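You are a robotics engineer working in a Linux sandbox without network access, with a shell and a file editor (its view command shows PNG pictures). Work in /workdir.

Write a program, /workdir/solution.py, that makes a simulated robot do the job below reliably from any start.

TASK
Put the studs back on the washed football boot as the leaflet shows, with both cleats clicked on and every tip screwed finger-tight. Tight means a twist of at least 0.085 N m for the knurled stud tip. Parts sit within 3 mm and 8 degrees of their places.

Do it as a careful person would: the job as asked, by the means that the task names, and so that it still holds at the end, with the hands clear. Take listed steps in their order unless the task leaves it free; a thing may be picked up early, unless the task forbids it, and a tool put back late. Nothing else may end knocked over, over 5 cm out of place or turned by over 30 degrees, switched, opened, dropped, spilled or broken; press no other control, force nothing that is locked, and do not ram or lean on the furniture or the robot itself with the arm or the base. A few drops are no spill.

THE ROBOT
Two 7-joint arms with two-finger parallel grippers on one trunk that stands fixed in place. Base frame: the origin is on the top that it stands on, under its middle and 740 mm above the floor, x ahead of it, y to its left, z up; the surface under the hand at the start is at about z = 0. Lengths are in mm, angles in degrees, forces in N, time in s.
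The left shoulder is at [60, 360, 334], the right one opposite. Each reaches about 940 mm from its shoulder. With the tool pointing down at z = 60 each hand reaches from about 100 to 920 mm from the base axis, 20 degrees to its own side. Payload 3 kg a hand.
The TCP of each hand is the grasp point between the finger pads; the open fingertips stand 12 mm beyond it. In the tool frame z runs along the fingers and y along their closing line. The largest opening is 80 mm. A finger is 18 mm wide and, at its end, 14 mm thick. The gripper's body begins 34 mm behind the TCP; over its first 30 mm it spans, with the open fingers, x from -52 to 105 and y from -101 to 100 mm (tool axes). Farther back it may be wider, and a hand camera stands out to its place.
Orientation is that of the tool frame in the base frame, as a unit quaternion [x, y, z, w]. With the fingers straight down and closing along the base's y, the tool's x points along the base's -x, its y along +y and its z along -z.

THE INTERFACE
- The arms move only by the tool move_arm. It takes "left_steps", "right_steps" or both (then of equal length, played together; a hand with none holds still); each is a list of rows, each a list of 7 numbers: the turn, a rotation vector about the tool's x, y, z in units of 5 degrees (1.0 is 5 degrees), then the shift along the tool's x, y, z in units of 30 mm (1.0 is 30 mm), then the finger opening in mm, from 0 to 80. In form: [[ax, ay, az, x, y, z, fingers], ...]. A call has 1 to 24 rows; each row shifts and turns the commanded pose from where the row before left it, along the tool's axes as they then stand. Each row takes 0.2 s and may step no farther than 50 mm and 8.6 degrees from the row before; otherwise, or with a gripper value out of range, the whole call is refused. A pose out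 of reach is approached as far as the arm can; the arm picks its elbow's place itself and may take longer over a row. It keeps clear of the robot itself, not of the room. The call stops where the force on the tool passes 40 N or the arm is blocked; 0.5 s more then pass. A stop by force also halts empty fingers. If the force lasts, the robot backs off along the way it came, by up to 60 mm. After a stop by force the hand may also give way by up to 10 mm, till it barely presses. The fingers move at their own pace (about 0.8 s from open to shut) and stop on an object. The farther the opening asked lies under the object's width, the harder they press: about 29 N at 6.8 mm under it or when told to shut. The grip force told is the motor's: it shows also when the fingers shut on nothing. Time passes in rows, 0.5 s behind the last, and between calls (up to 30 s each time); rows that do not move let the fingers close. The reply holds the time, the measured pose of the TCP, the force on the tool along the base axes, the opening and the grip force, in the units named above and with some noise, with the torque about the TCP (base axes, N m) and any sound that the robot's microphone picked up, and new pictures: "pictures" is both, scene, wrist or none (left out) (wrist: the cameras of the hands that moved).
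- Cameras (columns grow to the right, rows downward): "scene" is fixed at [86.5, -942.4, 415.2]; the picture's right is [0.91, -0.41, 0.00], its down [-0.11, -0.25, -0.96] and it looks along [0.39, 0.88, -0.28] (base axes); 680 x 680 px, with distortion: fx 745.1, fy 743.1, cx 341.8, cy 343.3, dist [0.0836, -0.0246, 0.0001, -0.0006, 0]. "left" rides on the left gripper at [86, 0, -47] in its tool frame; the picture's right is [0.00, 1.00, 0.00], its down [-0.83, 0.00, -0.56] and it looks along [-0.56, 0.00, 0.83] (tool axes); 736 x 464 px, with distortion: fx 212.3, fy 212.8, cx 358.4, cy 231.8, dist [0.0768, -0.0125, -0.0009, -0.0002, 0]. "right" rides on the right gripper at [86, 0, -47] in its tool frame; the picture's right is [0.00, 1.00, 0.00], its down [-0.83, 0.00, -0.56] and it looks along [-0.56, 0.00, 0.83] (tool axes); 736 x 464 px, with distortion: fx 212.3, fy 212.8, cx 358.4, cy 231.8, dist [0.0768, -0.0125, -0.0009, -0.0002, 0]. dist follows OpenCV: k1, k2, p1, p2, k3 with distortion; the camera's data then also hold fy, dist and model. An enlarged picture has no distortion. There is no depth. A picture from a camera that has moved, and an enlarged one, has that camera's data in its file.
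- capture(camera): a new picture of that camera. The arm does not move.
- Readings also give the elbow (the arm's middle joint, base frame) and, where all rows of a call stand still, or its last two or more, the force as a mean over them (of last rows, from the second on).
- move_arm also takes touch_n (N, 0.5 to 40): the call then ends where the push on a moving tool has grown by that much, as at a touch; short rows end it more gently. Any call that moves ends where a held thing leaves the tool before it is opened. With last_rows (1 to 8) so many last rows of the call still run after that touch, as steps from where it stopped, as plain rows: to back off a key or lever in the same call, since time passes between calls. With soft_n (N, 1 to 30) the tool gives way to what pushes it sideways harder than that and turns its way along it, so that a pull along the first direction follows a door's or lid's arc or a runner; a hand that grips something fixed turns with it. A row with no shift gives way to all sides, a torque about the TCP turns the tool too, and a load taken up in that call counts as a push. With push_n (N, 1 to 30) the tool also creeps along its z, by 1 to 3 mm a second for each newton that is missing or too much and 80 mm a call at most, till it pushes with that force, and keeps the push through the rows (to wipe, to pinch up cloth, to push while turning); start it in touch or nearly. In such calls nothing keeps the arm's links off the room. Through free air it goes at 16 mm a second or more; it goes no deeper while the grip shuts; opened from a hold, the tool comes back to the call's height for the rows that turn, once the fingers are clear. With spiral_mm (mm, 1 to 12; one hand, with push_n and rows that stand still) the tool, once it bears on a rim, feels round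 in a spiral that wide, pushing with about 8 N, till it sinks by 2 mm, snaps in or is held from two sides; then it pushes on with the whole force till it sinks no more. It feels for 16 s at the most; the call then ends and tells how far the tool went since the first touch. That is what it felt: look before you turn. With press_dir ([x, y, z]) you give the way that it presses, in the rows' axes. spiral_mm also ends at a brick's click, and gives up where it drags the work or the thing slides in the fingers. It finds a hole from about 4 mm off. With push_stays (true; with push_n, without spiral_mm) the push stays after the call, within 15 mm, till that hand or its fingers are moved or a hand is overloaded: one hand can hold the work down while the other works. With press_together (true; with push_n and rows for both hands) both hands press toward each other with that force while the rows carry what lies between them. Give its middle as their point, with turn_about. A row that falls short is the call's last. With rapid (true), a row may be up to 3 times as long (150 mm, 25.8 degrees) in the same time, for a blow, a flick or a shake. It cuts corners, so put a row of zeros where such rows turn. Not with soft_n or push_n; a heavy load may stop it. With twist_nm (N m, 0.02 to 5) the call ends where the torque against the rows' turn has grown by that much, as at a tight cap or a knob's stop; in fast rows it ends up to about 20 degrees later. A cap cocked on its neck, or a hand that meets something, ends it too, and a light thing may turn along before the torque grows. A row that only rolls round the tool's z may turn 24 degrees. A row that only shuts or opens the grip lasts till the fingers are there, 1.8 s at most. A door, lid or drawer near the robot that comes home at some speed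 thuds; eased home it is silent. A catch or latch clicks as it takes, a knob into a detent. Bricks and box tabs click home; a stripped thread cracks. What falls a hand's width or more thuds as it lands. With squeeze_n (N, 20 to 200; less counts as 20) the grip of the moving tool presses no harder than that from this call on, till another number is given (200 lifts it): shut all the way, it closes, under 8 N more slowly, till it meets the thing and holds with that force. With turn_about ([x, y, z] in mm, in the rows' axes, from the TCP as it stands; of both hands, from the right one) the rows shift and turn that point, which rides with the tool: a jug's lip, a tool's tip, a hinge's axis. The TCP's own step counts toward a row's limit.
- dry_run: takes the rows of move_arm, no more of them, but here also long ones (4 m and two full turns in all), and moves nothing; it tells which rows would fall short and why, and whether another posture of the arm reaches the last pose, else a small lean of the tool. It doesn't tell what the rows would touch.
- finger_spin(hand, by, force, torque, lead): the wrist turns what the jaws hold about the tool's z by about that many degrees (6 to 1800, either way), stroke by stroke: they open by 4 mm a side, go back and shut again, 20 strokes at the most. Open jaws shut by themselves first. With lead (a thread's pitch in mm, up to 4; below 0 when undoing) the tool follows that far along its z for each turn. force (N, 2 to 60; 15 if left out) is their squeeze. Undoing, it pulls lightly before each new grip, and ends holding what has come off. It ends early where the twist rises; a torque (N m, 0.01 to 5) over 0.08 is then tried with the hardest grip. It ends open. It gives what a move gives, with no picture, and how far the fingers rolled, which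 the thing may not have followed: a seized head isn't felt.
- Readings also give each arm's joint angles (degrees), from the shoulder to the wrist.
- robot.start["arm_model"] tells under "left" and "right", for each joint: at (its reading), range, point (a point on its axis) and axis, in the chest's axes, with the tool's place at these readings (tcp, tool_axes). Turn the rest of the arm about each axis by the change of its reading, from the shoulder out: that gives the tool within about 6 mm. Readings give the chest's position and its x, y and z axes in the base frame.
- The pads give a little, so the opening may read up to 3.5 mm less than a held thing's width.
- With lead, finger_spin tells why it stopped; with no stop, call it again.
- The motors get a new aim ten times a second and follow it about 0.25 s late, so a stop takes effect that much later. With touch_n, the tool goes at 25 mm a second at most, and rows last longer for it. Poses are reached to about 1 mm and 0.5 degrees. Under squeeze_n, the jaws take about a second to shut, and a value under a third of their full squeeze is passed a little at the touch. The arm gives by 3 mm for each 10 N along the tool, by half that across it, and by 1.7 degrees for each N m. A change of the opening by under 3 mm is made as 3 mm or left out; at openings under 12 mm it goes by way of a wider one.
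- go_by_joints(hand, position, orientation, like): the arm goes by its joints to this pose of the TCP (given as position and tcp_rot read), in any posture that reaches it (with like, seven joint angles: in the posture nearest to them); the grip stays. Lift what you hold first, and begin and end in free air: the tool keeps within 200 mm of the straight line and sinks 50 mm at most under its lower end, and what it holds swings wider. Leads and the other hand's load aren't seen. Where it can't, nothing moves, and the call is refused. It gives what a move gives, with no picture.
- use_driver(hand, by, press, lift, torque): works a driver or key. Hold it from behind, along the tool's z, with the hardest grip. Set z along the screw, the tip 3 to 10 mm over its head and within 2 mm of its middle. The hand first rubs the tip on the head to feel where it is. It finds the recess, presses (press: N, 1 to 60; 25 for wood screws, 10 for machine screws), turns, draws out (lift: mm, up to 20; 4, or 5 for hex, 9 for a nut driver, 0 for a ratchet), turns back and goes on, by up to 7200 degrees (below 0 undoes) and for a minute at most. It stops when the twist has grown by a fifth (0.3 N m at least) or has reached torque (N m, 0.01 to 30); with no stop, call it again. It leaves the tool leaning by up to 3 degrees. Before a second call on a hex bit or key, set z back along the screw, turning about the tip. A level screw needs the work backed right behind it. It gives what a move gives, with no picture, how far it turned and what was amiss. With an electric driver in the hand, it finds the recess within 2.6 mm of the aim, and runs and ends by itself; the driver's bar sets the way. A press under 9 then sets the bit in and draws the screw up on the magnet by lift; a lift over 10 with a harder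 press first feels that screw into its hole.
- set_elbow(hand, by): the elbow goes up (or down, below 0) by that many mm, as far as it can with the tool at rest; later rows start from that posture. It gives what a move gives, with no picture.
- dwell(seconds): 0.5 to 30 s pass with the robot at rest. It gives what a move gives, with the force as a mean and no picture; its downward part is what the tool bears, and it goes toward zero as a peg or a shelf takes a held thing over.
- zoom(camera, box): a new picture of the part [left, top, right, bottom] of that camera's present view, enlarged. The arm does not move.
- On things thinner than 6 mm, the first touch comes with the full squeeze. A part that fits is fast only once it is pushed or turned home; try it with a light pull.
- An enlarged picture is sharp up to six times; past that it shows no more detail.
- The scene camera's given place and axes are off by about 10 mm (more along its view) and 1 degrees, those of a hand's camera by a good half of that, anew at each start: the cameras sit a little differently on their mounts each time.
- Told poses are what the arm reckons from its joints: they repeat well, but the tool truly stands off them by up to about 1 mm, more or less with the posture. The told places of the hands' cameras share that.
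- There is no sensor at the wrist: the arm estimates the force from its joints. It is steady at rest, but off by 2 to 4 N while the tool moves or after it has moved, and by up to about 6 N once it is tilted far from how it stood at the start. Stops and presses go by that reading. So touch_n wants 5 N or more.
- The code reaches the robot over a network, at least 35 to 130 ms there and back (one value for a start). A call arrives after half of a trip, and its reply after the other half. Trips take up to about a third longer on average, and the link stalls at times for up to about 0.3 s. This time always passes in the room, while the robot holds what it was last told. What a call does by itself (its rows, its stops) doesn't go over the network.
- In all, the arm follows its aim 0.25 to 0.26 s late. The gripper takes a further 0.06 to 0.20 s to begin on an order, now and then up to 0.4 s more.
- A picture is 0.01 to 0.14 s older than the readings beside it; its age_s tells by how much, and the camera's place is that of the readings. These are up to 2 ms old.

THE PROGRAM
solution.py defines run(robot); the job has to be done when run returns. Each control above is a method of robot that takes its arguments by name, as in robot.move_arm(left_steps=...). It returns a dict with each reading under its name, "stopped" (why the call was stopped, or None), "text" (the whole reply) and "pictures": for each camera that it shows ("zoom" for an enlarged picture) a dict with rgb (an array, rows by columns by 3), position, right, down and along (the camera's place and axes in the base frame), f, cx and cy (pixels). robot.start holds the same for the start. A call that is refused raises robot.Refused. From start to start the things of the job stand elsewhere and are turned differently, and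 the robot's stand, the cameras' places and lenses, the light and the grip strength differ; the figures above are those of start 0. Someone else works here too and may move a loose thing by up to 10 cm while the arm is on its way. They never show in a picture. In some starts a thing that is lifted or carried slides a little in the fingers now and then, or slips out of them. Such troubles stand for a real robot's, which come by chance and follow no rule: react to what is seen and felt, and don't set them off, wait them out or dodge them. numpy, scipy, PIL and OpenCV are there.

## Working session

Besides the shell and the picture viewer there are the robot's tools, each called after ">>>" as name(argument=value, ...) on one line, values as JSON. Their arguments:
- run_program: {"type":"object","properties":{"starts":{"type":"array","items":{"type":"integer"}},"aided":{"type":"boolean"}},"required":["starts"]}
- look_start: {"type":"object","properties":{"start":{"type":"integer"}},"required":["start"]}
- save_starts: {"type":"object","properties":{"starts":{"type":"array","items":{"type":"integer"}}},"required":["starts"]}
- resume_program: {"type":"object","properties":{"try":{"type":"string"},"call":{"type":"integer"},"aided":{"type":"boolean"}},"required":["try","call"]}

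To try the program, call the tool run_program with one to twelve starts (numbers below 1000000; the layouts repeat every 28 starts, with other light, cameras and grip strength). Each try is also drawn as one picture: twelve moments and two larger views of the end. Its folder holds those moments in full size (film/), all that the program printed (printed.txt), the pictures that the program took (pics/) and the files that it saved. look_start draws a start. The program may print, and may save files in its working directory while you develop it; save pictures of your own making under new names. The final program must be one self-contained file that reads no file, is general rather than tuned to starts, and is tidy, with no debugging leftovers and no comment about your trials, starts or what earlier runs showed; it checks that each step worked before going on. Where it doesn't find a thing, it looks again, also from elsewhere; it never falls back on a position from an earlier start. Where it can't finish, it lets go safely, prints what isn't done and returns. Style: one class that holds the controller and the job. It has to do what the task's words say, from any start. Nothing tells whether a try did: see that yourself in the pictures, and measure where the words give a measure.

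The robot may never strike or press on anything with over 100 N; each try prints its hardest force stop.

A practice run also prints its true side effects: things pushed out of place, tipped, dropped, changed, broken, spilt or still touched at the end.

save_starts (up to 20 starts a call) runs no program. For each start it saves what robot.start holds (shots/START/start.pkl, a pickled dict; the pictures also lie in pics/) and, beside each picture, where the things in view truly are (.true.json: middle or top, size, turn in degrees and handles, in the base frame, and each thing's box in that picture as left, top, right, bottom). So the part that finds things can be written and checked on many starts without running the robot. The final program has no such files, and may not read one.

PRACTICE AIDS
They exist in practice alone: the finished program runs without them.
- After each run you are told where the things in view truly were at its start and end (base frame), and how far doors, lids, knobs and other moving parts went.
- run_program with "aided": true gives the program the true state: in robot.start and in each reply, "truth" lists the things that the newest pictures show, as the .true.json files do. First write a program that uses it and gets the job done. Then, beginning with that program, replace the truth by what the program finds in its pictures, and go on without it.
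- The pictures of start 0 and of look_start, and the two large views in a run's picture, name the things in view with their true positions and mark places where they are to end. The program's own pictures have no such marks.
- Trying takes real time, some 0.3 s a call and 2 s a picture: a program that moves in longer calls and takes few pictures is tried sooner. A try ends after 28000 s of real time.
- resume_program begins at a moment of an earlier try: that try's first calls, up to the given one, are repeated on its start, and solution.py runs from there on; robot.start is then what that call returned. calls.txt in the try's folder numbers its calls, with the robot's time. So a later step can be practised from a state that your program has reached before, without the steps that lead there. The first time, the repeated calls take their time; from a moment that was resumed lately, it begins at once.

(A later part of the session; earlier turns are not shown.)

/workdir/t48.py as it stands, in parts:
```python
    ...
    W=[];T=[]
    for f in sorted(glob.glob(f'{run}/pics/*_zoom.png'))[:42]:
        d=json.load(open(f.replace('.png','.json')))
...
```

```bash
cd /workdir && sed -n 140,620p job.py
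```

```text
        self.held = dict.fromkeys(HANDS)
        self.inside = dict.fromkeys(HANDS)
        self.shell, self.finger = self.gripper_shell(), self.finger_shell()
        self.hulls = self.hull_planes(SECTIONS[:6]), self.hull_planes(SECTIONS[5:])

    # ------------------------------------------------------------------ geometry

    @staticmethod
    def turn(axis, degrees):
        """Rotation matrices about the axis 0, 1 or 2, for an angle or an array of angles."""
        angle = np.radians(np.asarray(degrees, float))
        i, j = (axis + 1) % 3, (axis + 2) % 3
        matrix = np.zeros(angle.shape + (3, 3))
        matrix[..., axis, axis] = 1
        matrix[..., i, i] = matrix[..., j, j] = np.cos(angle)
        matrix[..., j, i] = np.sin(angle)
        matrix[..., i, j] = -np.sin(angle)
        return matrix

    def attitude(self, yaw, tilt=0.0, bank=0.0):
        """The tool pointing down, turned by yaw, tilted about its closing line (above 0 lifts the camera), banked."""
        return self.turn(2, yaw) @ self.turn(1, 180 + tilt) @ self.turn(0, bank)

    @staticmethod
    def unit(vector):
        return vector / np.maximum(np.linalg.norm(vector, axis=-1, keepdims=True), 1e-9)

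    @staticmethod
    def angle_between(first, second):
        return np.degrees(Rotation.from_matrix(first.T @ second).magnitude())

    # ------------------------------------------------------------------ kinematics

    def links(self, hand, joints):
        """Places of elbow, wrist and TCP, and the axes of each link, for rows of joint angles."""
        angles = np.atleast_2d(joints) * MIRROR[hand]
        axes = list(itertools.accumulate((self.turn(2 - k % 2, angles[:, k]) for k in range(7)), np.matmul))
        elbow = self.shoulder[hand] + axes[2] @ UPPER_ARM
        wrist = elbow + axes[3] @ FOREARM
        return elbow, wrist, wrist + axes[5] @ WRIST, axes

    def postures(self, hand, place, axes, margin=5.0):
        """Rows of joint angles that reach a pose, found for a fine series of angles of the last joint."""
        last = np.arange(-209.0, 209.0, 1.5)
        sixth = axes @ self.turn(2, -last)
        reach = place - sixth @ WRIST - self.shoulder[hand]
        upper, fore = np.linalg.norm(UPPER_ARM), np.linalg.norm(FOREARM)
        straight = np.arctan2(UPPER_ARM[0], UPPER_ARM[2]) - np.arctan2(FOREARM[0], FOREARM[2])
        found = []
        with np.errstate(invalid="ignore"):
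            bend = np.degrees(straight + np.arccos(((reach ** 2).sum(1) - upper ** 2 - fore ** 2) / (2 * upper * fore)))
            in_fourth = self.turn(1, -bend) @ UPPER_ARM + FOREARM
            in_sixth = np.einsum("nji,nj->ni", sixth, reach)
            sine = np.degrees(np.arcsin(-in_sixth[:, 1] / in_fourth[:, 0]))
            for roll in (sine, 180 - sine):
                pitch = np.degrees(np.arctan2(in_fourth[:, 0] * np.cos(np.radians(roll)), in_fourth[:, 2])
                                   - np.arctan2(in_sixth[:, 0], in_sixth[:, 2]))
                third = sixth @ self.turn(1, -pitch) @ self.turn(2, -roll) @ self.turn(1, -bend)
                for sign in (1, -1):
                    first_three = np.degrees([np.arctan2(sign * third[:, 1, 2], sign * third[:, 0, 2]),
                                              sign * np.arccos(third[:, 2, 2]),
                                              np.arctan2(sign * third[:, 2, 1], -sign * third[:, 2, 0])])
                    angles = (np.array([*first_three, bend, roll, pitch]).T + 180) % 360 - 180
                    found.append(np.c_[angles, last] * MIRROR[hand])
        found = np.vstack(found)
        low, high = self.limits[hand].T
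        return found[((found > low + margin) & (found < high - margin)).all(1)]

    def strain(self, hand, joints):
        """How awkward postures are: a swung elbow, a rolled forearm and joints near their limits count."""
        joints = np.atleast_2d(joints)
        low, high = self.limits[hand].T
        room = np.minimum(joints - low, high - joints)
        near = (np.clip(1 - room / [25, 25, 25, 14, 25, 25, 30], 0, None) ** 2).sum(1)
        return (joints[:, 0] / 150) ** 4 + (joints[:, 2] / 70) ** 2 + (joints[:, 4] / 70) ** 2 + 4 * near

    def follow(self, hand, joints, poses):
        """The postures that carry one posture on through nearby poses, till a limit is in the way."""
        chain = [joints]
        low, high = self.limits[hand].T
        for place, goal in poses:
            for _ in range(3):
                elbow, wrist, tcp, axes = self.links(hand, joints)
                hinges = np.array([axes[k][0][:, 2 - k % 2] for k in range(7)]) * MIRROR[hand][:, None]
                levers = tcp - np.vstack([[self.shoulder[hand]] * 3, elbow, wrist, wrist, tcp])
                jacobian = np.c_[np.cross(hinges, levers), 300 * hinges].T
                miss = np.r_[place - tcp[0], 300 * Rotation.from_matrix(goal @ axes[6][0].T).as_rotvec()]
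                joints = joints + np.degrees(np.linalg.pinv(jacobian) @ miss)
            if np.linalg.norm(miss) > 1 or (joints < low + 3).any() or (joints > high - 3).any() \
                    or abs(joints - chain[-1]).max() > 15:
                break
            chain.append(joints)
        return np.array(chain)

    # ------------------------------------------------------------------ clearances

    @staticmethod
    def box_points(low, high, spacing):
        """Points on the faces of a box."""
        counts = [int(np.ceil((b - a) / spacing)) + 1 for a, b in zip(low, high)]
        grid = np.array(list(itertools.product(*map(np.linspace, low, high, counts))))
        return grid[((grid == low) | (grid == high)).any(1)]

    def gripper_shell(self):
        """Points on the gripper's body, its fittings and its camera, in the tool frame."""
        body = self.box_points([-1, -102, -104], [1, 102, -34], 14)
        body = np.vstack([np.c_[share * np.interp(body[:, 2], [-104, -34], [30, 20]), body[:, 1:]][
            (abs(share) == 1) | (body[:, 2] == -34) | (abs(body[:, 1]) == 102)] for share in (-1, -0.33, 0.33, 1)])
        camera = self.box_points([-13, -14, -13], [13, 14, 13], 13) @ self.turn(1, 34) + [91.5, 0, -67.5]
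        rod = np.linspace([30, 0, -90], [80, 0, -68], 5)
        flange = [[45 * np.cos(a), 45 * np.sin(a), z]
                  for a in np.radians(range(0, 360, 20)) for z in (-107, -125, -143, -160)]
        return np.unique(np.vstack([body, camera, rod, flange, self.box_points([-53, -17, -81], [-31, 17, -45], 12),
                                    self.box_points([-42, -91, -145], [42, -45, -108], 23),
                                    self.box_points([-6, 45, -128], [6, 104, -104], 20)]), axis=0)

    def finger_shell(self):
        """Points on one finger when the gripper is shut, in the tool frame."""
        pad = [(x, y, z) for x in range(-9, 10, 3) for y in (0, 7.25, 14.5) for z in range(-6, 13, 3)
               if abs(x) == 9 or z == FINGERTIP]
        return np.vstack([pad, self.box_points([-10, 10, -34], [10, 26, -20], 20), [[-10, 21, -13], [10, 21, -13]]])

    def hand_points(self, opening):
        """Points on the whole hand at this opening, in the tool frame."""
        finger = self.finger + [0, opening / 2, 0]
        return np.vstack([self.shell, finger, finger * [1, -1, 1]])

    def arm_balls(self, hand, joints):
        """Balls that enclose the moving links: their middles for each posture, and their radii."""
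        elbow, wrist, tcp, axes = self.links(hand, joints)
        shoulder = np.broadcast_to(self.shoulder[hand], elbow.shape)
        layout = [(shoulder, 1, [0, 55, 0], 68), (shoulder, 1, [0, -55, 0], 68), (shoulder, 1, [0, 0, 100], 72),
                  (shoulder, 2, [0, 0, 190], 68), (shoulder, 2, [35, 0, 255], 72),
                  (elbow, 3, [0, 50, 0], 64), (elbow, 3, [0, -50, 0], 64), (elbow, 3, [-55, 0, 65], 72),
                  (wrist, 4, [0, 0, -255], 64), (wrist, 4, [0, 0, -190], 66),
                  *[(wrist, 4, [0, y, z], 50) for y in (-65, 0, 65) for z in (-130, -65)],
                  *[(wrist, 4, [0, y, 0], 50) for y in (-75, -30, 30, 75)],
                  (wrist, 5, [-44, 0, 0], 52), (tcp, 6, [0, 0, -190], 50), (tcp, 6, [0, 0, -235], 50)]
        return (np.stack([origin + axes[link] @ offset for origin, link, offset, _ in layout], axis=1),
                np.array([radius for *_, radius in layout], float))

    @staticmethod
    def box_distance(points, low, high):
        beyond = np.maximum(np.subtract(low, points), np.subtract(points, high))
        return np.linalg.norm(np.maximum(beyond, 0), axis=-1) + np.minimum(beyond.max(-1), 0)

    @staticmethod
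    def rod_distance(points, start, end, radius):
        start, span = np.asarray(start, float), np.subtract(end, start)
        share = np.clip((points - start) @ span / (span @ span), 0, 1)
        return np.linalg.norm(points - start - share[..., None] * span, axis=-1) - radius

    def local(self, points, pose):
        """Points in the frame of a thing that stands on the table at (x, y, yaw)."""
        return (points - [pose[0], pose[1], 0]) @ self.turn(2, pose[2])

    def placed(self, points, pose):
        """Points of a thing's own frame in the base frame."""
        return points @ self.turn(2, -pose[2]) + [pose[0], pose[1], 0]

    @staticmethod
    def hull_planes(sections):
        """The planes that bound the boot's body between these sections."""
        corners = [(side * x, y, z) for y, width, level, underside, narrow in sections for side in (-1, 1)
                   for x, z in ((width, SOLE), (width, level), (narrow, underside))]
        return np.unique(ConvexHull(corners).equations.round(3), axis=0)

    def boot_distance(self, points):
        """Distance to the boot and its post."""
        own = self.local(points, self.boot)
        found = np.minimum(self.box_distance(own, [-48, -131, 41], [48, 130, SOLE]),
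                           self.box_distance(own, [-10, 49, 0], [10, 81, 60]))
        near = own[found < 30]
        body = np.min([(near @ planes[:, :3].T + planes[:, 3]).max(1) for planes in self.hulls], axis=0)
        post = self.box_distance(near, [-10, 49, 0], [10, 81, 60])
        found[found < 30] = np.maximum(found[found < 30], np.minimum(body, post))
        return found

    def stud_distance(self, points):
        """Distance to the space that the studs take up."""
        if self.boot is None:
            return np.full(points.shape[:-1], 99.0)
        return self.box_distance(self.local(points, self.boot), [-38, -100, 140], [38, 100, 164])

    def seat_distance(self, points):
        """Distance to the single bushes and pegs, with what may be on them."""
        found = self.stud_distance(points)
        near = found < 26
        if near.any():
            latest = {tuple(seat): kind for kind, seat in STEPS if (kind, *seat) in self.begun}
            own, kinds = self.local(points[near], self.boot), [latest.get(tuple(seat)) for seat in SEATS]
            beside = cdist(own[:, :2], SEATS[:, :2]) - [10.5 if kind else 6.5 for kind in kinds]
            above = own[:, 2:] - SEATS[:, 2] - [TOPS.get(kind, RIM) + 1.5 for kind in kinds]
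            found[near] = np.maximum(beside, above).min(1)
        return found

    def leaflet_distance(self, points):
        """Distance to the leaflet, taken as a solid wedge whose face rises from the frame's y axis."""
        own = self.local(points, self.leaflet)
        face = own[..., 2] * np.cos(LEAFLET_LEAN) - own[..., 0] * np.sin(LEAFLET_LEAN)
        return np.maximum(face, self.box_distance(own, [0, -212, -20], [200, 212, 267]))

    def room_distance(self, points):
        """Distance to the tall things: wall, camera mast, arm bases, boot and leaflet."""
        found = [self.rod_distance(points, [-10, 0, 0], [-10, 0, 40], 62),
                 self.box_distance(points, [-125, -30, 80], [68, 30, 112]),
                 self.rod_distance(points, [-20, 0, 110], [-200, 0, 800], 30),
                 self.box_distance(points, [-260, -90, 800], [-50, 90, 1000])]
        if self.boot is not None:
            found += [self.boot[0] + 480 - points[..., 0], self.boot_distance(points),
                      np.maximum(self.boot[1] + 720 - points[..., 1], points[..., 2] - 280)]
        if self.leaflet is not None:
            found.append(self.leaflet_distance(points))
        else:
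            found.append(np.maximum(points[..., 2] - 275, 330 - points[..., 0]))
        return np.minimum.reduce(found)

    def base_distance(self, hand, points):
        """Distance to the fixed foot and the column of an arm."""
        x, y, z = self.shoulder[hand]
        return np.minimum(self.rod_distance(points, [x, y, 0], [x, y, z], 70),
                          self.box_distance(points, [x - 155, y - 97, -20], [x - 15, y + 97, 25]))

    def base_room(self, points):
        """Distance to the space that the robot keeps free of hands around the bases of its arms."""
        return np.minimum(*(self.base_distance(hand, points) for hand in HANDS)) - 33

    def slabs(self):
        """The poses and sizes of the boards and of the plate of the boot's stand."""
        plate = np.r_[self.placed(np.array([0, 55, 0]), self.boot)[:2], self.boot[2]]
        return [(pose, BOARDS[name]) for name, pose in self.boards.items()] + [(plate, PLATE)]

    def slab_distance(self, points):
        halves = [(pose, np.divide(size, [2, 2, 1])) for pose, size in self.slabs()]
        return np.minimum.reduce([self.box_distance(self.local(points, pose), -half, half) for pose, half in halves])

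    def pins(self):
        return self.placed(PINS, self.boards["peg board"]) if "peg board" in self.boards else PINS[:0]

    def low_distance(self, points, spare=None):
        """Distance to the slabs, the stand's bolts, the pins and the loose parts, but for those at the spared place."""
        small = [at for at in (*(part["at"] for part in self.loose), *self.pins() - 5 * UP)
                 if spare is None or np.linalg.norm((at - spare)[:2]) > 9]
        small = np.vstack([*small, self.placed(BOLTS - 4 * UP, self.boot)])
        return np.minimum(cdist(points, small).min(1) - 10, self.slab_distance(points))

    def distances(self, points, spare=None):
        """The least distances of each set of points to the tall things, the arm bases, the seats and the low things."""
        low = np.full(points.shape[:-1], 30.0)
        if self.boot is not None:
            near = (points[..., 2] < 50) | (self.stud_distance(points) < 30)
            low[near] = self.low_distance(points[near], spare)
        return np.min([self.room_distance(points), self.base_room(points), self.seat_distance(points), low], axis=2)

    def hand_clearance(self, places, axes, opening):
        """The least distance of the hand to the tall things and the arm bases, for each pose."""
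        points = np.einsum("nij,kj->nki", axes, self.hand_points(opening)) + places[:, None]
        return np.minimum(self.room_distance(points), self.base_room(points)).min(1)

    def arm_distances(self, hand, joints, partner):
        """The arm's least distances, in each posture, to the room, its own base, its hand and the other arm."""
        balls, radii = self.arm_balls(hand, joints)
        whole, whole_radii = self.all_balls(hand, joints)
        other = self.other(hand)
        room = np.minimum.reduce([self.room_distance(balls), self.stud_distance(balls) - 10, balls[..., 2] - 25,
                                  self.base_distance(other, balls) - 15])
        return np.array([(room - radii).min(1), (self.base_distance(hand, balls[:, 10:]) - 15 - radii[10:]).min(1),
                         self.ball_gap(whole[:, len(radii):], PALM[:, 3], balls[:, :5], radii[:5]) + 15,
                         self.ball_gap(whole, whole_radii, *self.all_balls(other, partner)) - 10])

    def arm_clearance(self, hand, joints, partner):
        return self.arm_distances(hand, joints, partner).min(0)

    def all_balls(self, hand, joints):
        """Balls that enclose the arm and its hand."""
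        balls, radii = self.arm_balls(hand, joints)
        _, _, tcp, axes = self.links(hand, joints)
        palm = np.einsum("nij,kj->nki", axes[6], PALM[:, :3]) + tcp[:, None]
        return np.concatenate([balls, palm], axis=1), np.r_[radii, PALM[:, 3]]

    @staticmethod
    def ball_gap(first, first_radii, second, second_radii):
        gaps = np.linalg.norm(first[:, :, None] - second[:, None], axis=-1) - first_radii[:, None] - second_radii
        return gaps.min((1, 2))

    def free_air(self, hand, joints):
        """For each posture on a journey, the clearances of hand, load and arm; the last is that to the other arm."""
        _, _, tcp, axes = self.links(hand, joints)
        loaded = np.vstack([self.hand_points(self.opening[hand]), [0, 0, 22]])
        points = np.einsum("nij,kj->nki", axes[6], loaded) + tcp[:, None]
        return np.vstack([self.distances(points), points[..., 2].min(1) - 15,
                          self.arm_distances(hand, joints, self.joints(self.other(hand)))]).T

    # ------------------------------------------------------------------ moves

    @staticmethod
    def other(hand):
        return HANDS[hand == "left"]

    def joints(self, hand):
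        return np.array(self.state[f"{hand}_joint angles"], float)

    def pose(self, hand):
        return (np.array(self.state[f"{hand}_position"], float),
                Rotation.from_quat(self.state[f"{hand}_tcp_rot"]).as_matrix())

    def call(self, control, **arguments):
        """Runs a control that moves the robot, keeps its readings, and notices a snap or a part that slips out."""
        self.state = getattr(self.robot, control)(**arguments)
        self.snapped |= any(line.startswith("heard") and ("snap" in line or "click" in line)
                            for line in self.state["text"].splitlines())
        for hand, held in self.held.items():
            if held and self.state[f"{hand}_width"] < EMPTY:
                self.held[hand] = None
                self.lost.append(self.pose(hand)[0])
                raise Trouble(f"the {NAMES[held['kind']]} slipped out of the fingers")
        return self.state

    def route(self, hand, goal):
        """Postures that lead to the goal through free air: two trees grow toward each other from the journey's ends.

        Near an end, a clearance may be about as small as it is there. A part is carried low, since it may slip out.
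        """
        ends = np.array([self.joints(hand), goal])
        end_gaps = self.free_air(hand, ends)

        def farthest(first, second):
            path = np.linspace(first, second, int(abs(second - first).max() / 2.5) + 2)
            away = np.maximum(abs(path[:, None] - ends).max(2, keepdims=True) - 5, 0)
            needed = np.minimum((end_gaps - 1.5 + margin / 50 * away).min(1), margin)
            lofty = self.links(hand, path)[2][:, 2] > (ceiling if self.held[hand] else np.inf)
            for start in range(0, len(path), 8):
                span = slice(start, start + 8)
                tight = lofty[span] | (self.free_air(hand, path[span]) < needed[span]).any(1)
                if tight.any():
                    return path[max(start + tight.argmax() - 2, 0)]
            return second

        def grown(tree, aim):
            branch = min(tree, key=lambda branch: np.linalg.norm((branch[-1] - aim) * [1, 1, 1, 1, 1, 1, 0.3]))
            tree.append(branch + [farthest(branch[-1], aim)])
            return tree[-1]

        dice, bounds = self.dice, self.limits[hand] + [10, -10]
        bounds[5, 0] = min(WRIST_BEND, *ends[:, 5])
        for margin, rounds, ceiling in ROUTINGS:
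            trees = [[ends[0]]], [[ends[1]]]
            for step in range(rounds):
                side = step % 2
                joints = trees[side][max(dice.integers(len(trees[side]), size=2))][-1]
                if step < 5:
                    lift = [0, 80, 80, 200, 200][step] * UP
                    aim = self.shifted(hand, ends[side], lift, np.eye(3)) if step else ends[0]
                elif dice.uniform() < 0.6:
                    spin = Rotation.from_rotvec(dice.normal(0, 8, 3), degrees=True).as_matrix()
                    aim = self.shifted(hand, joints, dice.normal([10, 0, 50], 30), spin)
                else:
                    aim = joints + dice.normal(0, dice.choice([6, 15, 30]), 7)
                    aim += dice.uniform(0, 0.6) * (PARKED - joints)
                here = grown(trees[side], np.clip(aim, *bounds.T))
                there = grown(trees[1 - side], here[-1])
                if (here[-1] == there[-1]).all():
                    nodes = (here[:-1] + there[::-1])[::1 - 2 * side]
                    chain = [0]
                    while chain[-1] < len(nodes) - 1:
                        chain.append(next((far for far in range(len(nodes) - 1, chain[-1] + 1, -1)
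                                           if farthest(nodes[chain[-1]], nodes[far]) is nodes[far]), chain[-1] + 1))
                    return [nodes[k] for k in chain[1:]]
        raise Trouble(f"there is no free way for the {hand} arm")

    def shifted(self, hand, joints, shift, spin):
        """The nearest posture in which the tool is shifted and turned so, or else the same posture."""
        _, _, tcp, axes = self.links(hand, joints)
        options = self.postures(hand, tcp[0] + shift, spin @ axes[6][0], margin=8)
        return options[np.linalg.norm(options - joints, axis=1).argmin()] if len(options) else joints

    def legs(self, hand, goal):
        """The postures along a route, near enough to each other for the arm to keep to it."""
        nodes = [self.joints(hand), *self.route(hand, goal)]
        counts = np.ceil((abs(np.diff(nodes, axis=0)) / [50, 50, 50, 50, 70, 70, 110]).max(1) + 1e-6).astype(int)
        return [joints for start, end, count in zip(nodes, nodes[1:], counts)
                for joints in np.linspace(start, end, count + 1)[1:]]

    def travel(self, hand, goal):
        """Takes the arm to a posture, and plans anew if it strays from its route."""
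        legs = self.legs(hand, goal)
        for _ in range(40):
            joints = legs.pop(0)
            _, _, tcp, axes = self.links(hand, np.linspace(self.joints(hand), joints, 25)[1:])
            try:
                self.call("go_by_joints", hand=hand, position=tcp[-1].tolist(), like=joints.tolist(),
                          orientation=Rotation.from_matrix(axes[6][-1]).as_quat().tolist())
            except self.robot.Refused:
                self.sweep(hand, zip(tcp, axes[6]))
            if self.state["stopped"] or np.linalg.norm(self.pose(hand)[0] - tcp[-1]) > 10:
                break
            if not legs:
                return
            if abs(self.joints(hand) - joints).max() > 8:
                legs = self.legs(hand, goal)
        raise Trouble(f"the {hand} arm was held up on its way")

    def sweep(self, hand, poses, **options):
        """Moves the tool through the poses, from where it is measured to be."""
        here, now = self.pose(hand)
        rows = []
        for place, axes in poses:
            spin = Rotation.from_matrix(now.T @ axes).as_rotvec(degrees=True)
            rows.append([*spin / 5, *now.T @ (place - here) / 30, self.opening[hand]])
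            here, now = place, axes
        if self.call("move_arm", **{f"{hand}_steps": np.array(rows).tolist()}, **options)["stopped"] and not options:
            raise Trouble(f"the {hand} hand met something")

    def glide(self, hand, place, axes=None, step=30.0, **options):
        """Moves the tool in a straight line."""
        here, now = self.pose(hand)
        spin = Rotation.from_matrix(now.T @ (now if axes is None else axes)).as_rotvec(degrees=True)
        count = int(np.clip(np.ceil(max(np.linalg.norm(place - here) / step, np.linalg.norm(spin) / 6)), 1, 24))
        self.sweep(hand, [(here + share * (place - here),
                           now @ Rotation.from_rotvec(share * spin, degrees=True).as_matrix())
                          for share in np.arange(1, count + 1) / count], **options)

    def fingers(self, hand, opening, **options):
        """Opens or shuts the fingers and tells the opening that they reach."""
        self.opening[hand] = float(opening)
        self.call("move_arm", **{f"{hand}_steps": [[0.0] * 6 + [float(opening)]] * 2}, **options)
        return self.state[f"{hand}_width"]

    def best_posture(self, hand, place, axes, clearance=15.0):
        """The easiest posture for a pose that keeps its distance, with its strain, or None."""
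        options = self.postures(hand, place, axes)
        if len(options):
            options = options[np.argsort(self.strain(hand, options))][::max(1, len(options) // 40)]
            gaps = self.arm_clearance(hand, options, self.parked(self.other(hand), place))
            costs = np.where(gaps > clearance, self.strain(hand, options) + np.clip(1 - gaps / 50, 0, 1), np.inf)
            if np.isfinite(costs.min()):
                return options[costs.argmin()], costs.min()
        return None

    def parked(self, hand, work):
        """The posture of an idle arm: it leans back, and turns its narrow side to work that is near its base."""
        x, y = (work - self.shoulder[hand])[:2]
        heading = np.clip(MIRROR[hand][0] * np.degrees(np.arctan2(y, x)), -35, 90) if np.hypot(x, y) < 330 else 0
        return np.r_[heading, PARKED[1:6], np.clip(self.joints(hand)[6], -120, 60)]

    def park(self, hand, work):
        """Takes an arm out of the way of the other arm's work at a place; the other makes room first if need be."""
        goal = self.parked(hand, work)
        if abs(self.joints(hand) - goal)[:6].max() > 6:
            if self.free_air(hand, goal)[0, -1] < 12:
                self.make_room(self.other(hand))
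            self.travel(hand, goal)

    def make_room(self, hand):
        """Takes an arm away from the other one: up if its hand is empty, else low over its own side of the table."""
        goal = self.parked(hand, AFAR)
        if self.held[hand]:
            options = np.vstack([self.postures(hand, REFUGES[hand], self.attitude(yaw)) for yaw in range(0, 360, 30)])
            costs = self.strain(hand, options) + np.linalg.norm(options - self.joints(hand), axis=1) / 100
            goal = options[costs.argmin()]
        self.travel(hand, goal)

    # ------------------------------------------------------------------ cameras

    def lens_in_tool(self, hand):
        """A hand camera's data, with its told place and axes in the tool frame."""
        picture = self.state["pictures"][hand]
        place, axes = self.pose(hand)
        return {**picture, "hand": hand, "position": (picture["position"] - place) @ axes,
                **{key: picture[key] @ axes for key in ("right", "down", "along")}}

    def lens_at(self, hand, place, axes):
        """A hand camera's data for a pose of the tool."""
        lens = self.lens[hand]
        return {**lens, "position": place + axes @ lens["position"],
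                **{key: axes @ lens[key] for key in ("right", "down", "along")}}

    def viewpoint(self, picture, mount=None):
        """Where a picture was truly taken from: its told place and axes, corrected by the mount's error."""
        mount = self.mount[picture["hand"]] if mount is None else mount
        axes = np.array([picture["right"], picture["down"], picture["along"]]).T
```

```bash
cd /workdir && cat > mont2.py <<'E'
import sys, cv2, numpy as np, glob
out, run, cols = sys.argv[1:4]; cols=int(cols); ims=[]
W=1400//cols; H=int(W*461/736)
for n in sys.argv[4:]:
    f=glob.glob(f'runs/{run}/pics/{int(n):03d}_*.png')[0]
    im=cv2.resize(cv2.imread(f),(W,H),interpolation=cv2.INTER_AREA); cv2.putText(im,n,(5,18),0,0.6,(0,255,255),1); ims.append(im)
while len(ims)%cols: ims.append(ims[0]*0)
cv2.imwrite(out,np.vstack([np.hstack(ims[i:i+cols]) for i in range(0,len(ims),cols)]))
E
python mont2.py /tmp/a.png 054_start223 3 580 617 654 714 802 884 970 972 988 1014 1015 1016 1017 1021 1025 1039 1040
```

```text
(no output)
```

View /tmp/a.png

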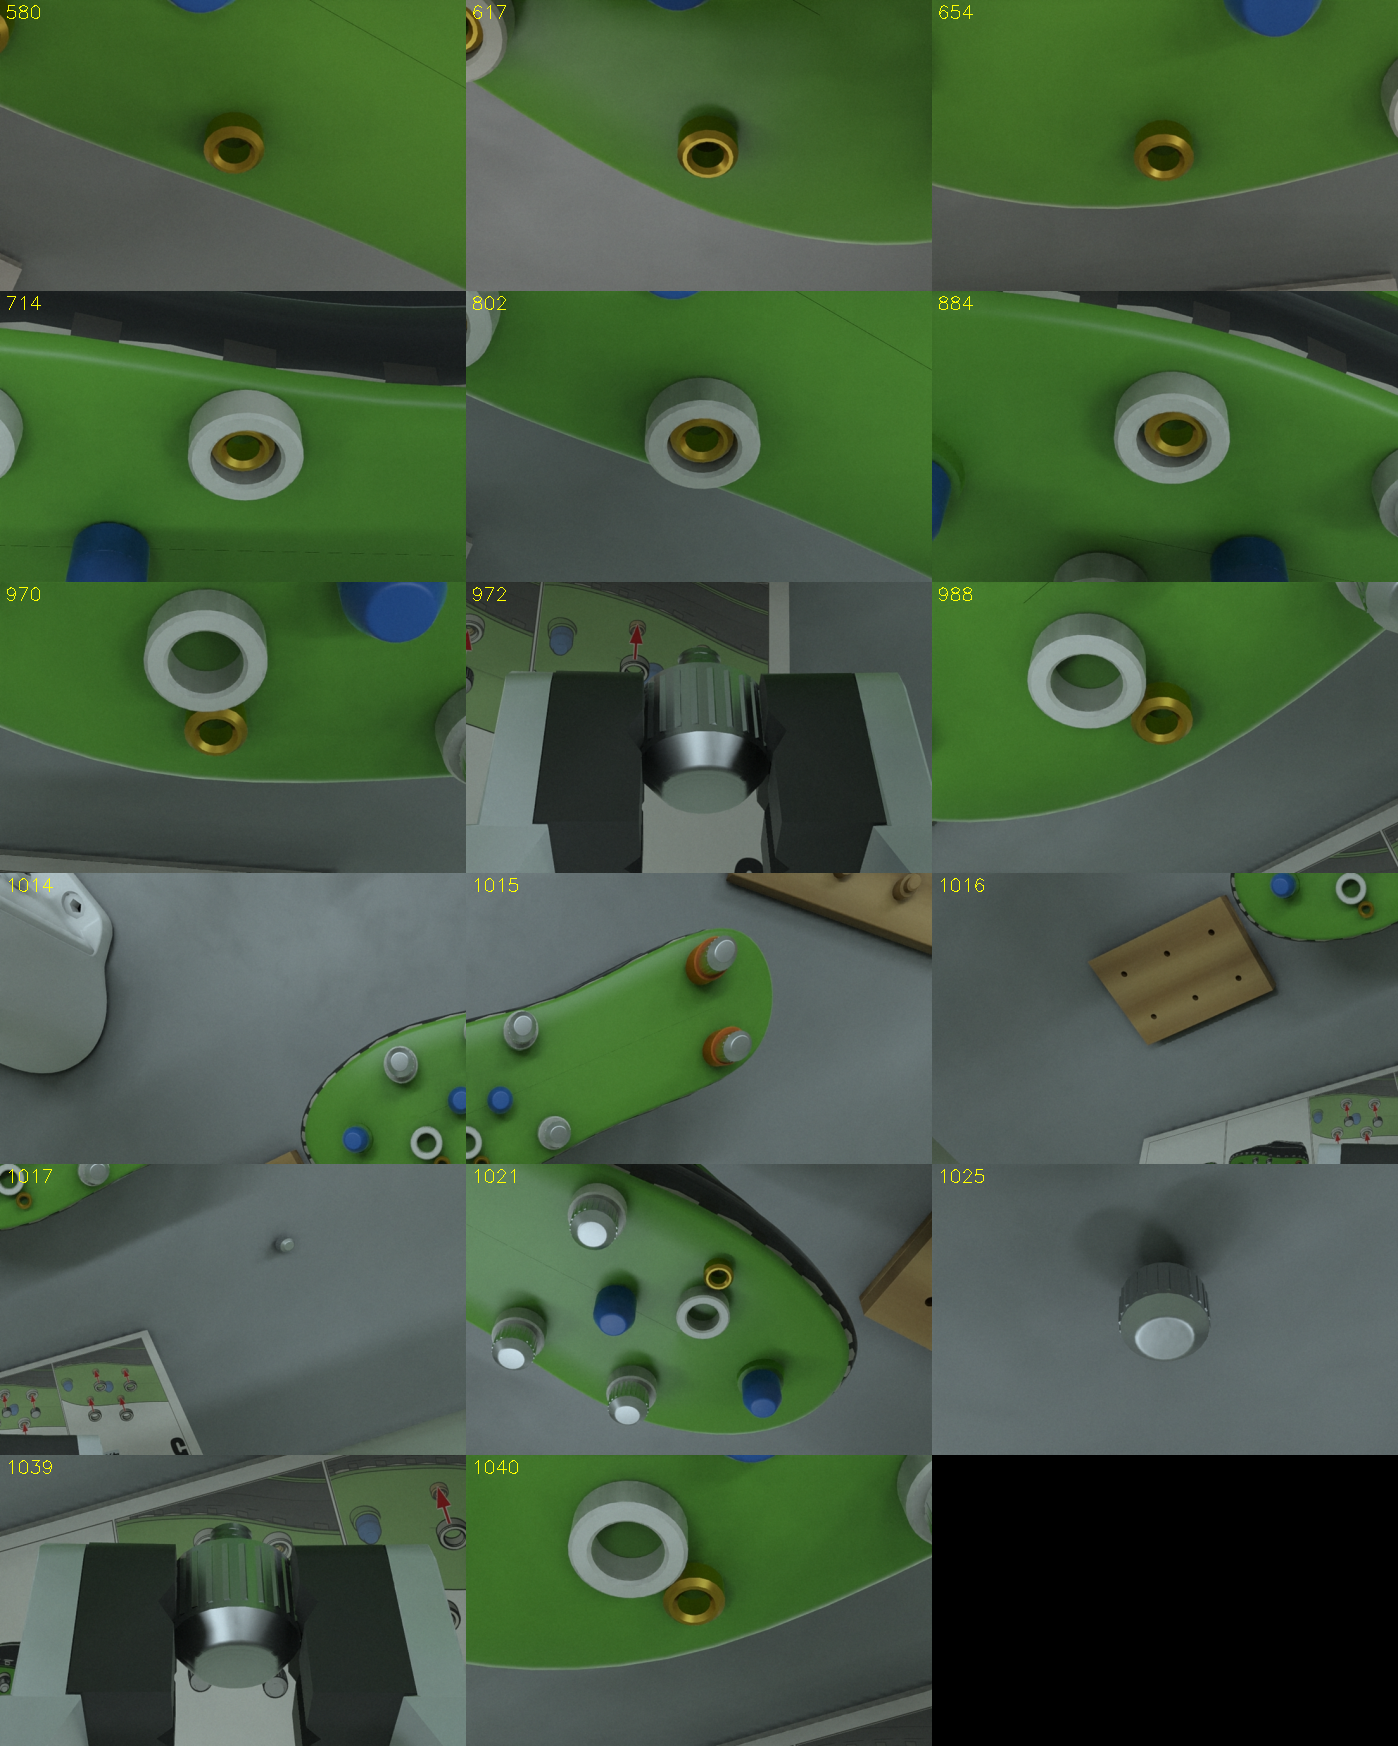

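```bash
cd /workdir && ls runs/054_start222/pics/ | grep png | sort -n | tail -100 | sed 's/_zoom.png//' | tr '\n' ' '; echo; grep -n zoom runs/054_start222/calls.txt | awk '{printf "%s:%d ", $1,$2}' | tail -c 1500
```

```text
203 224 235 261 275 276 304 314 337 352 353 381 396 397 420 436 437 462 478 479 530 545 546 589 604 605 624 640 641 660 674 675 694 708 709 729 739 760 775 776 826 836 850 864 865 867 881 882 898 905 906 907 908 914 918 924 927 931 944 945 1001 1011 1032 1046 1047 1049 1067 1075 1076 1077 1078 1094 1104 1124 1134 1153 1168 1169 1193 1194 1195 1196 1203 1217 1218 1263 1273 1290 1296 1297 1298 1299 1303 1307 1317 1334 1344 1364 1378 1379 
83:100 84:84:100 89:89:122 94:94:130 98:98:136 102:102:141 106:106:146 111:111:154 117:117:166 121:121:172 125:125:176 133:133:225 143:143:242 162:162:310 172:172:322 191:191:368 201:201:379 225:225:428 238:238:444 239:239:445 265:265:498 275:275:509 296:296:555 311:311:576 312:312:577 338:338:626 353:353:644 354:354:644 376:376:683 391:391:703 392:392:703 416:416:747 431:431:767 432:432:767 481:481:886 496:496:907 497:497:907 538:538:1015 552:552:1033 553:553:1033 572:572:1065 587:587:1084 588:588:1084 607:607:1117 621:621:1134 622:622:1134 640:640:1165 654:654:1185 655:655:1185 674:674:1217 684:684:1228 704:704:1280 719:719:1302 720:720:1302 768:768:1434 778:778:1445 792:792:1472 805:805:1487 806:806:1488 808:808:1489 822:822:1513 823:823:1513 839:839:1540 846:846:1550 847:847:1550 848:848:1550 849:849:1550 854:854:1564 858:858:1568 864:864:1579 867:867:1582 871:871:1593 884:884:1608 885:885:1608 939:939:1735 949:949:1752 970:970:1794 984:984:1811 985:985:1811 987:987:1812 1004:1004:1843 1012:1012:1856 1013:1013:1856 1014:1014:1856 1015:1015:1856 1030:1030:1978 1040:1040:1996 1058:1058:2058 1068:1068:2074 1087:1087:2114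 1102:1102:2136 1103:1103:2137 1126:1126:2171 1127:1127:2171 1128:1128:2172 1129:1129:2172 1136:1136:2194 1150:1150:2211 1151:1151:2211 1195:1195:2336 1205:1205:2353 1222:1222:2391 1227:1227:2401 1228:1228:2401 1229:1229:2401 1230:1230:2401 1234:1234:2410 1238:1238:2432 1248:1248:2450 1265:1265:2484 1275:1275:2496 1294:1294:2538 1308:1308:2559 1309:1309:2559 
```

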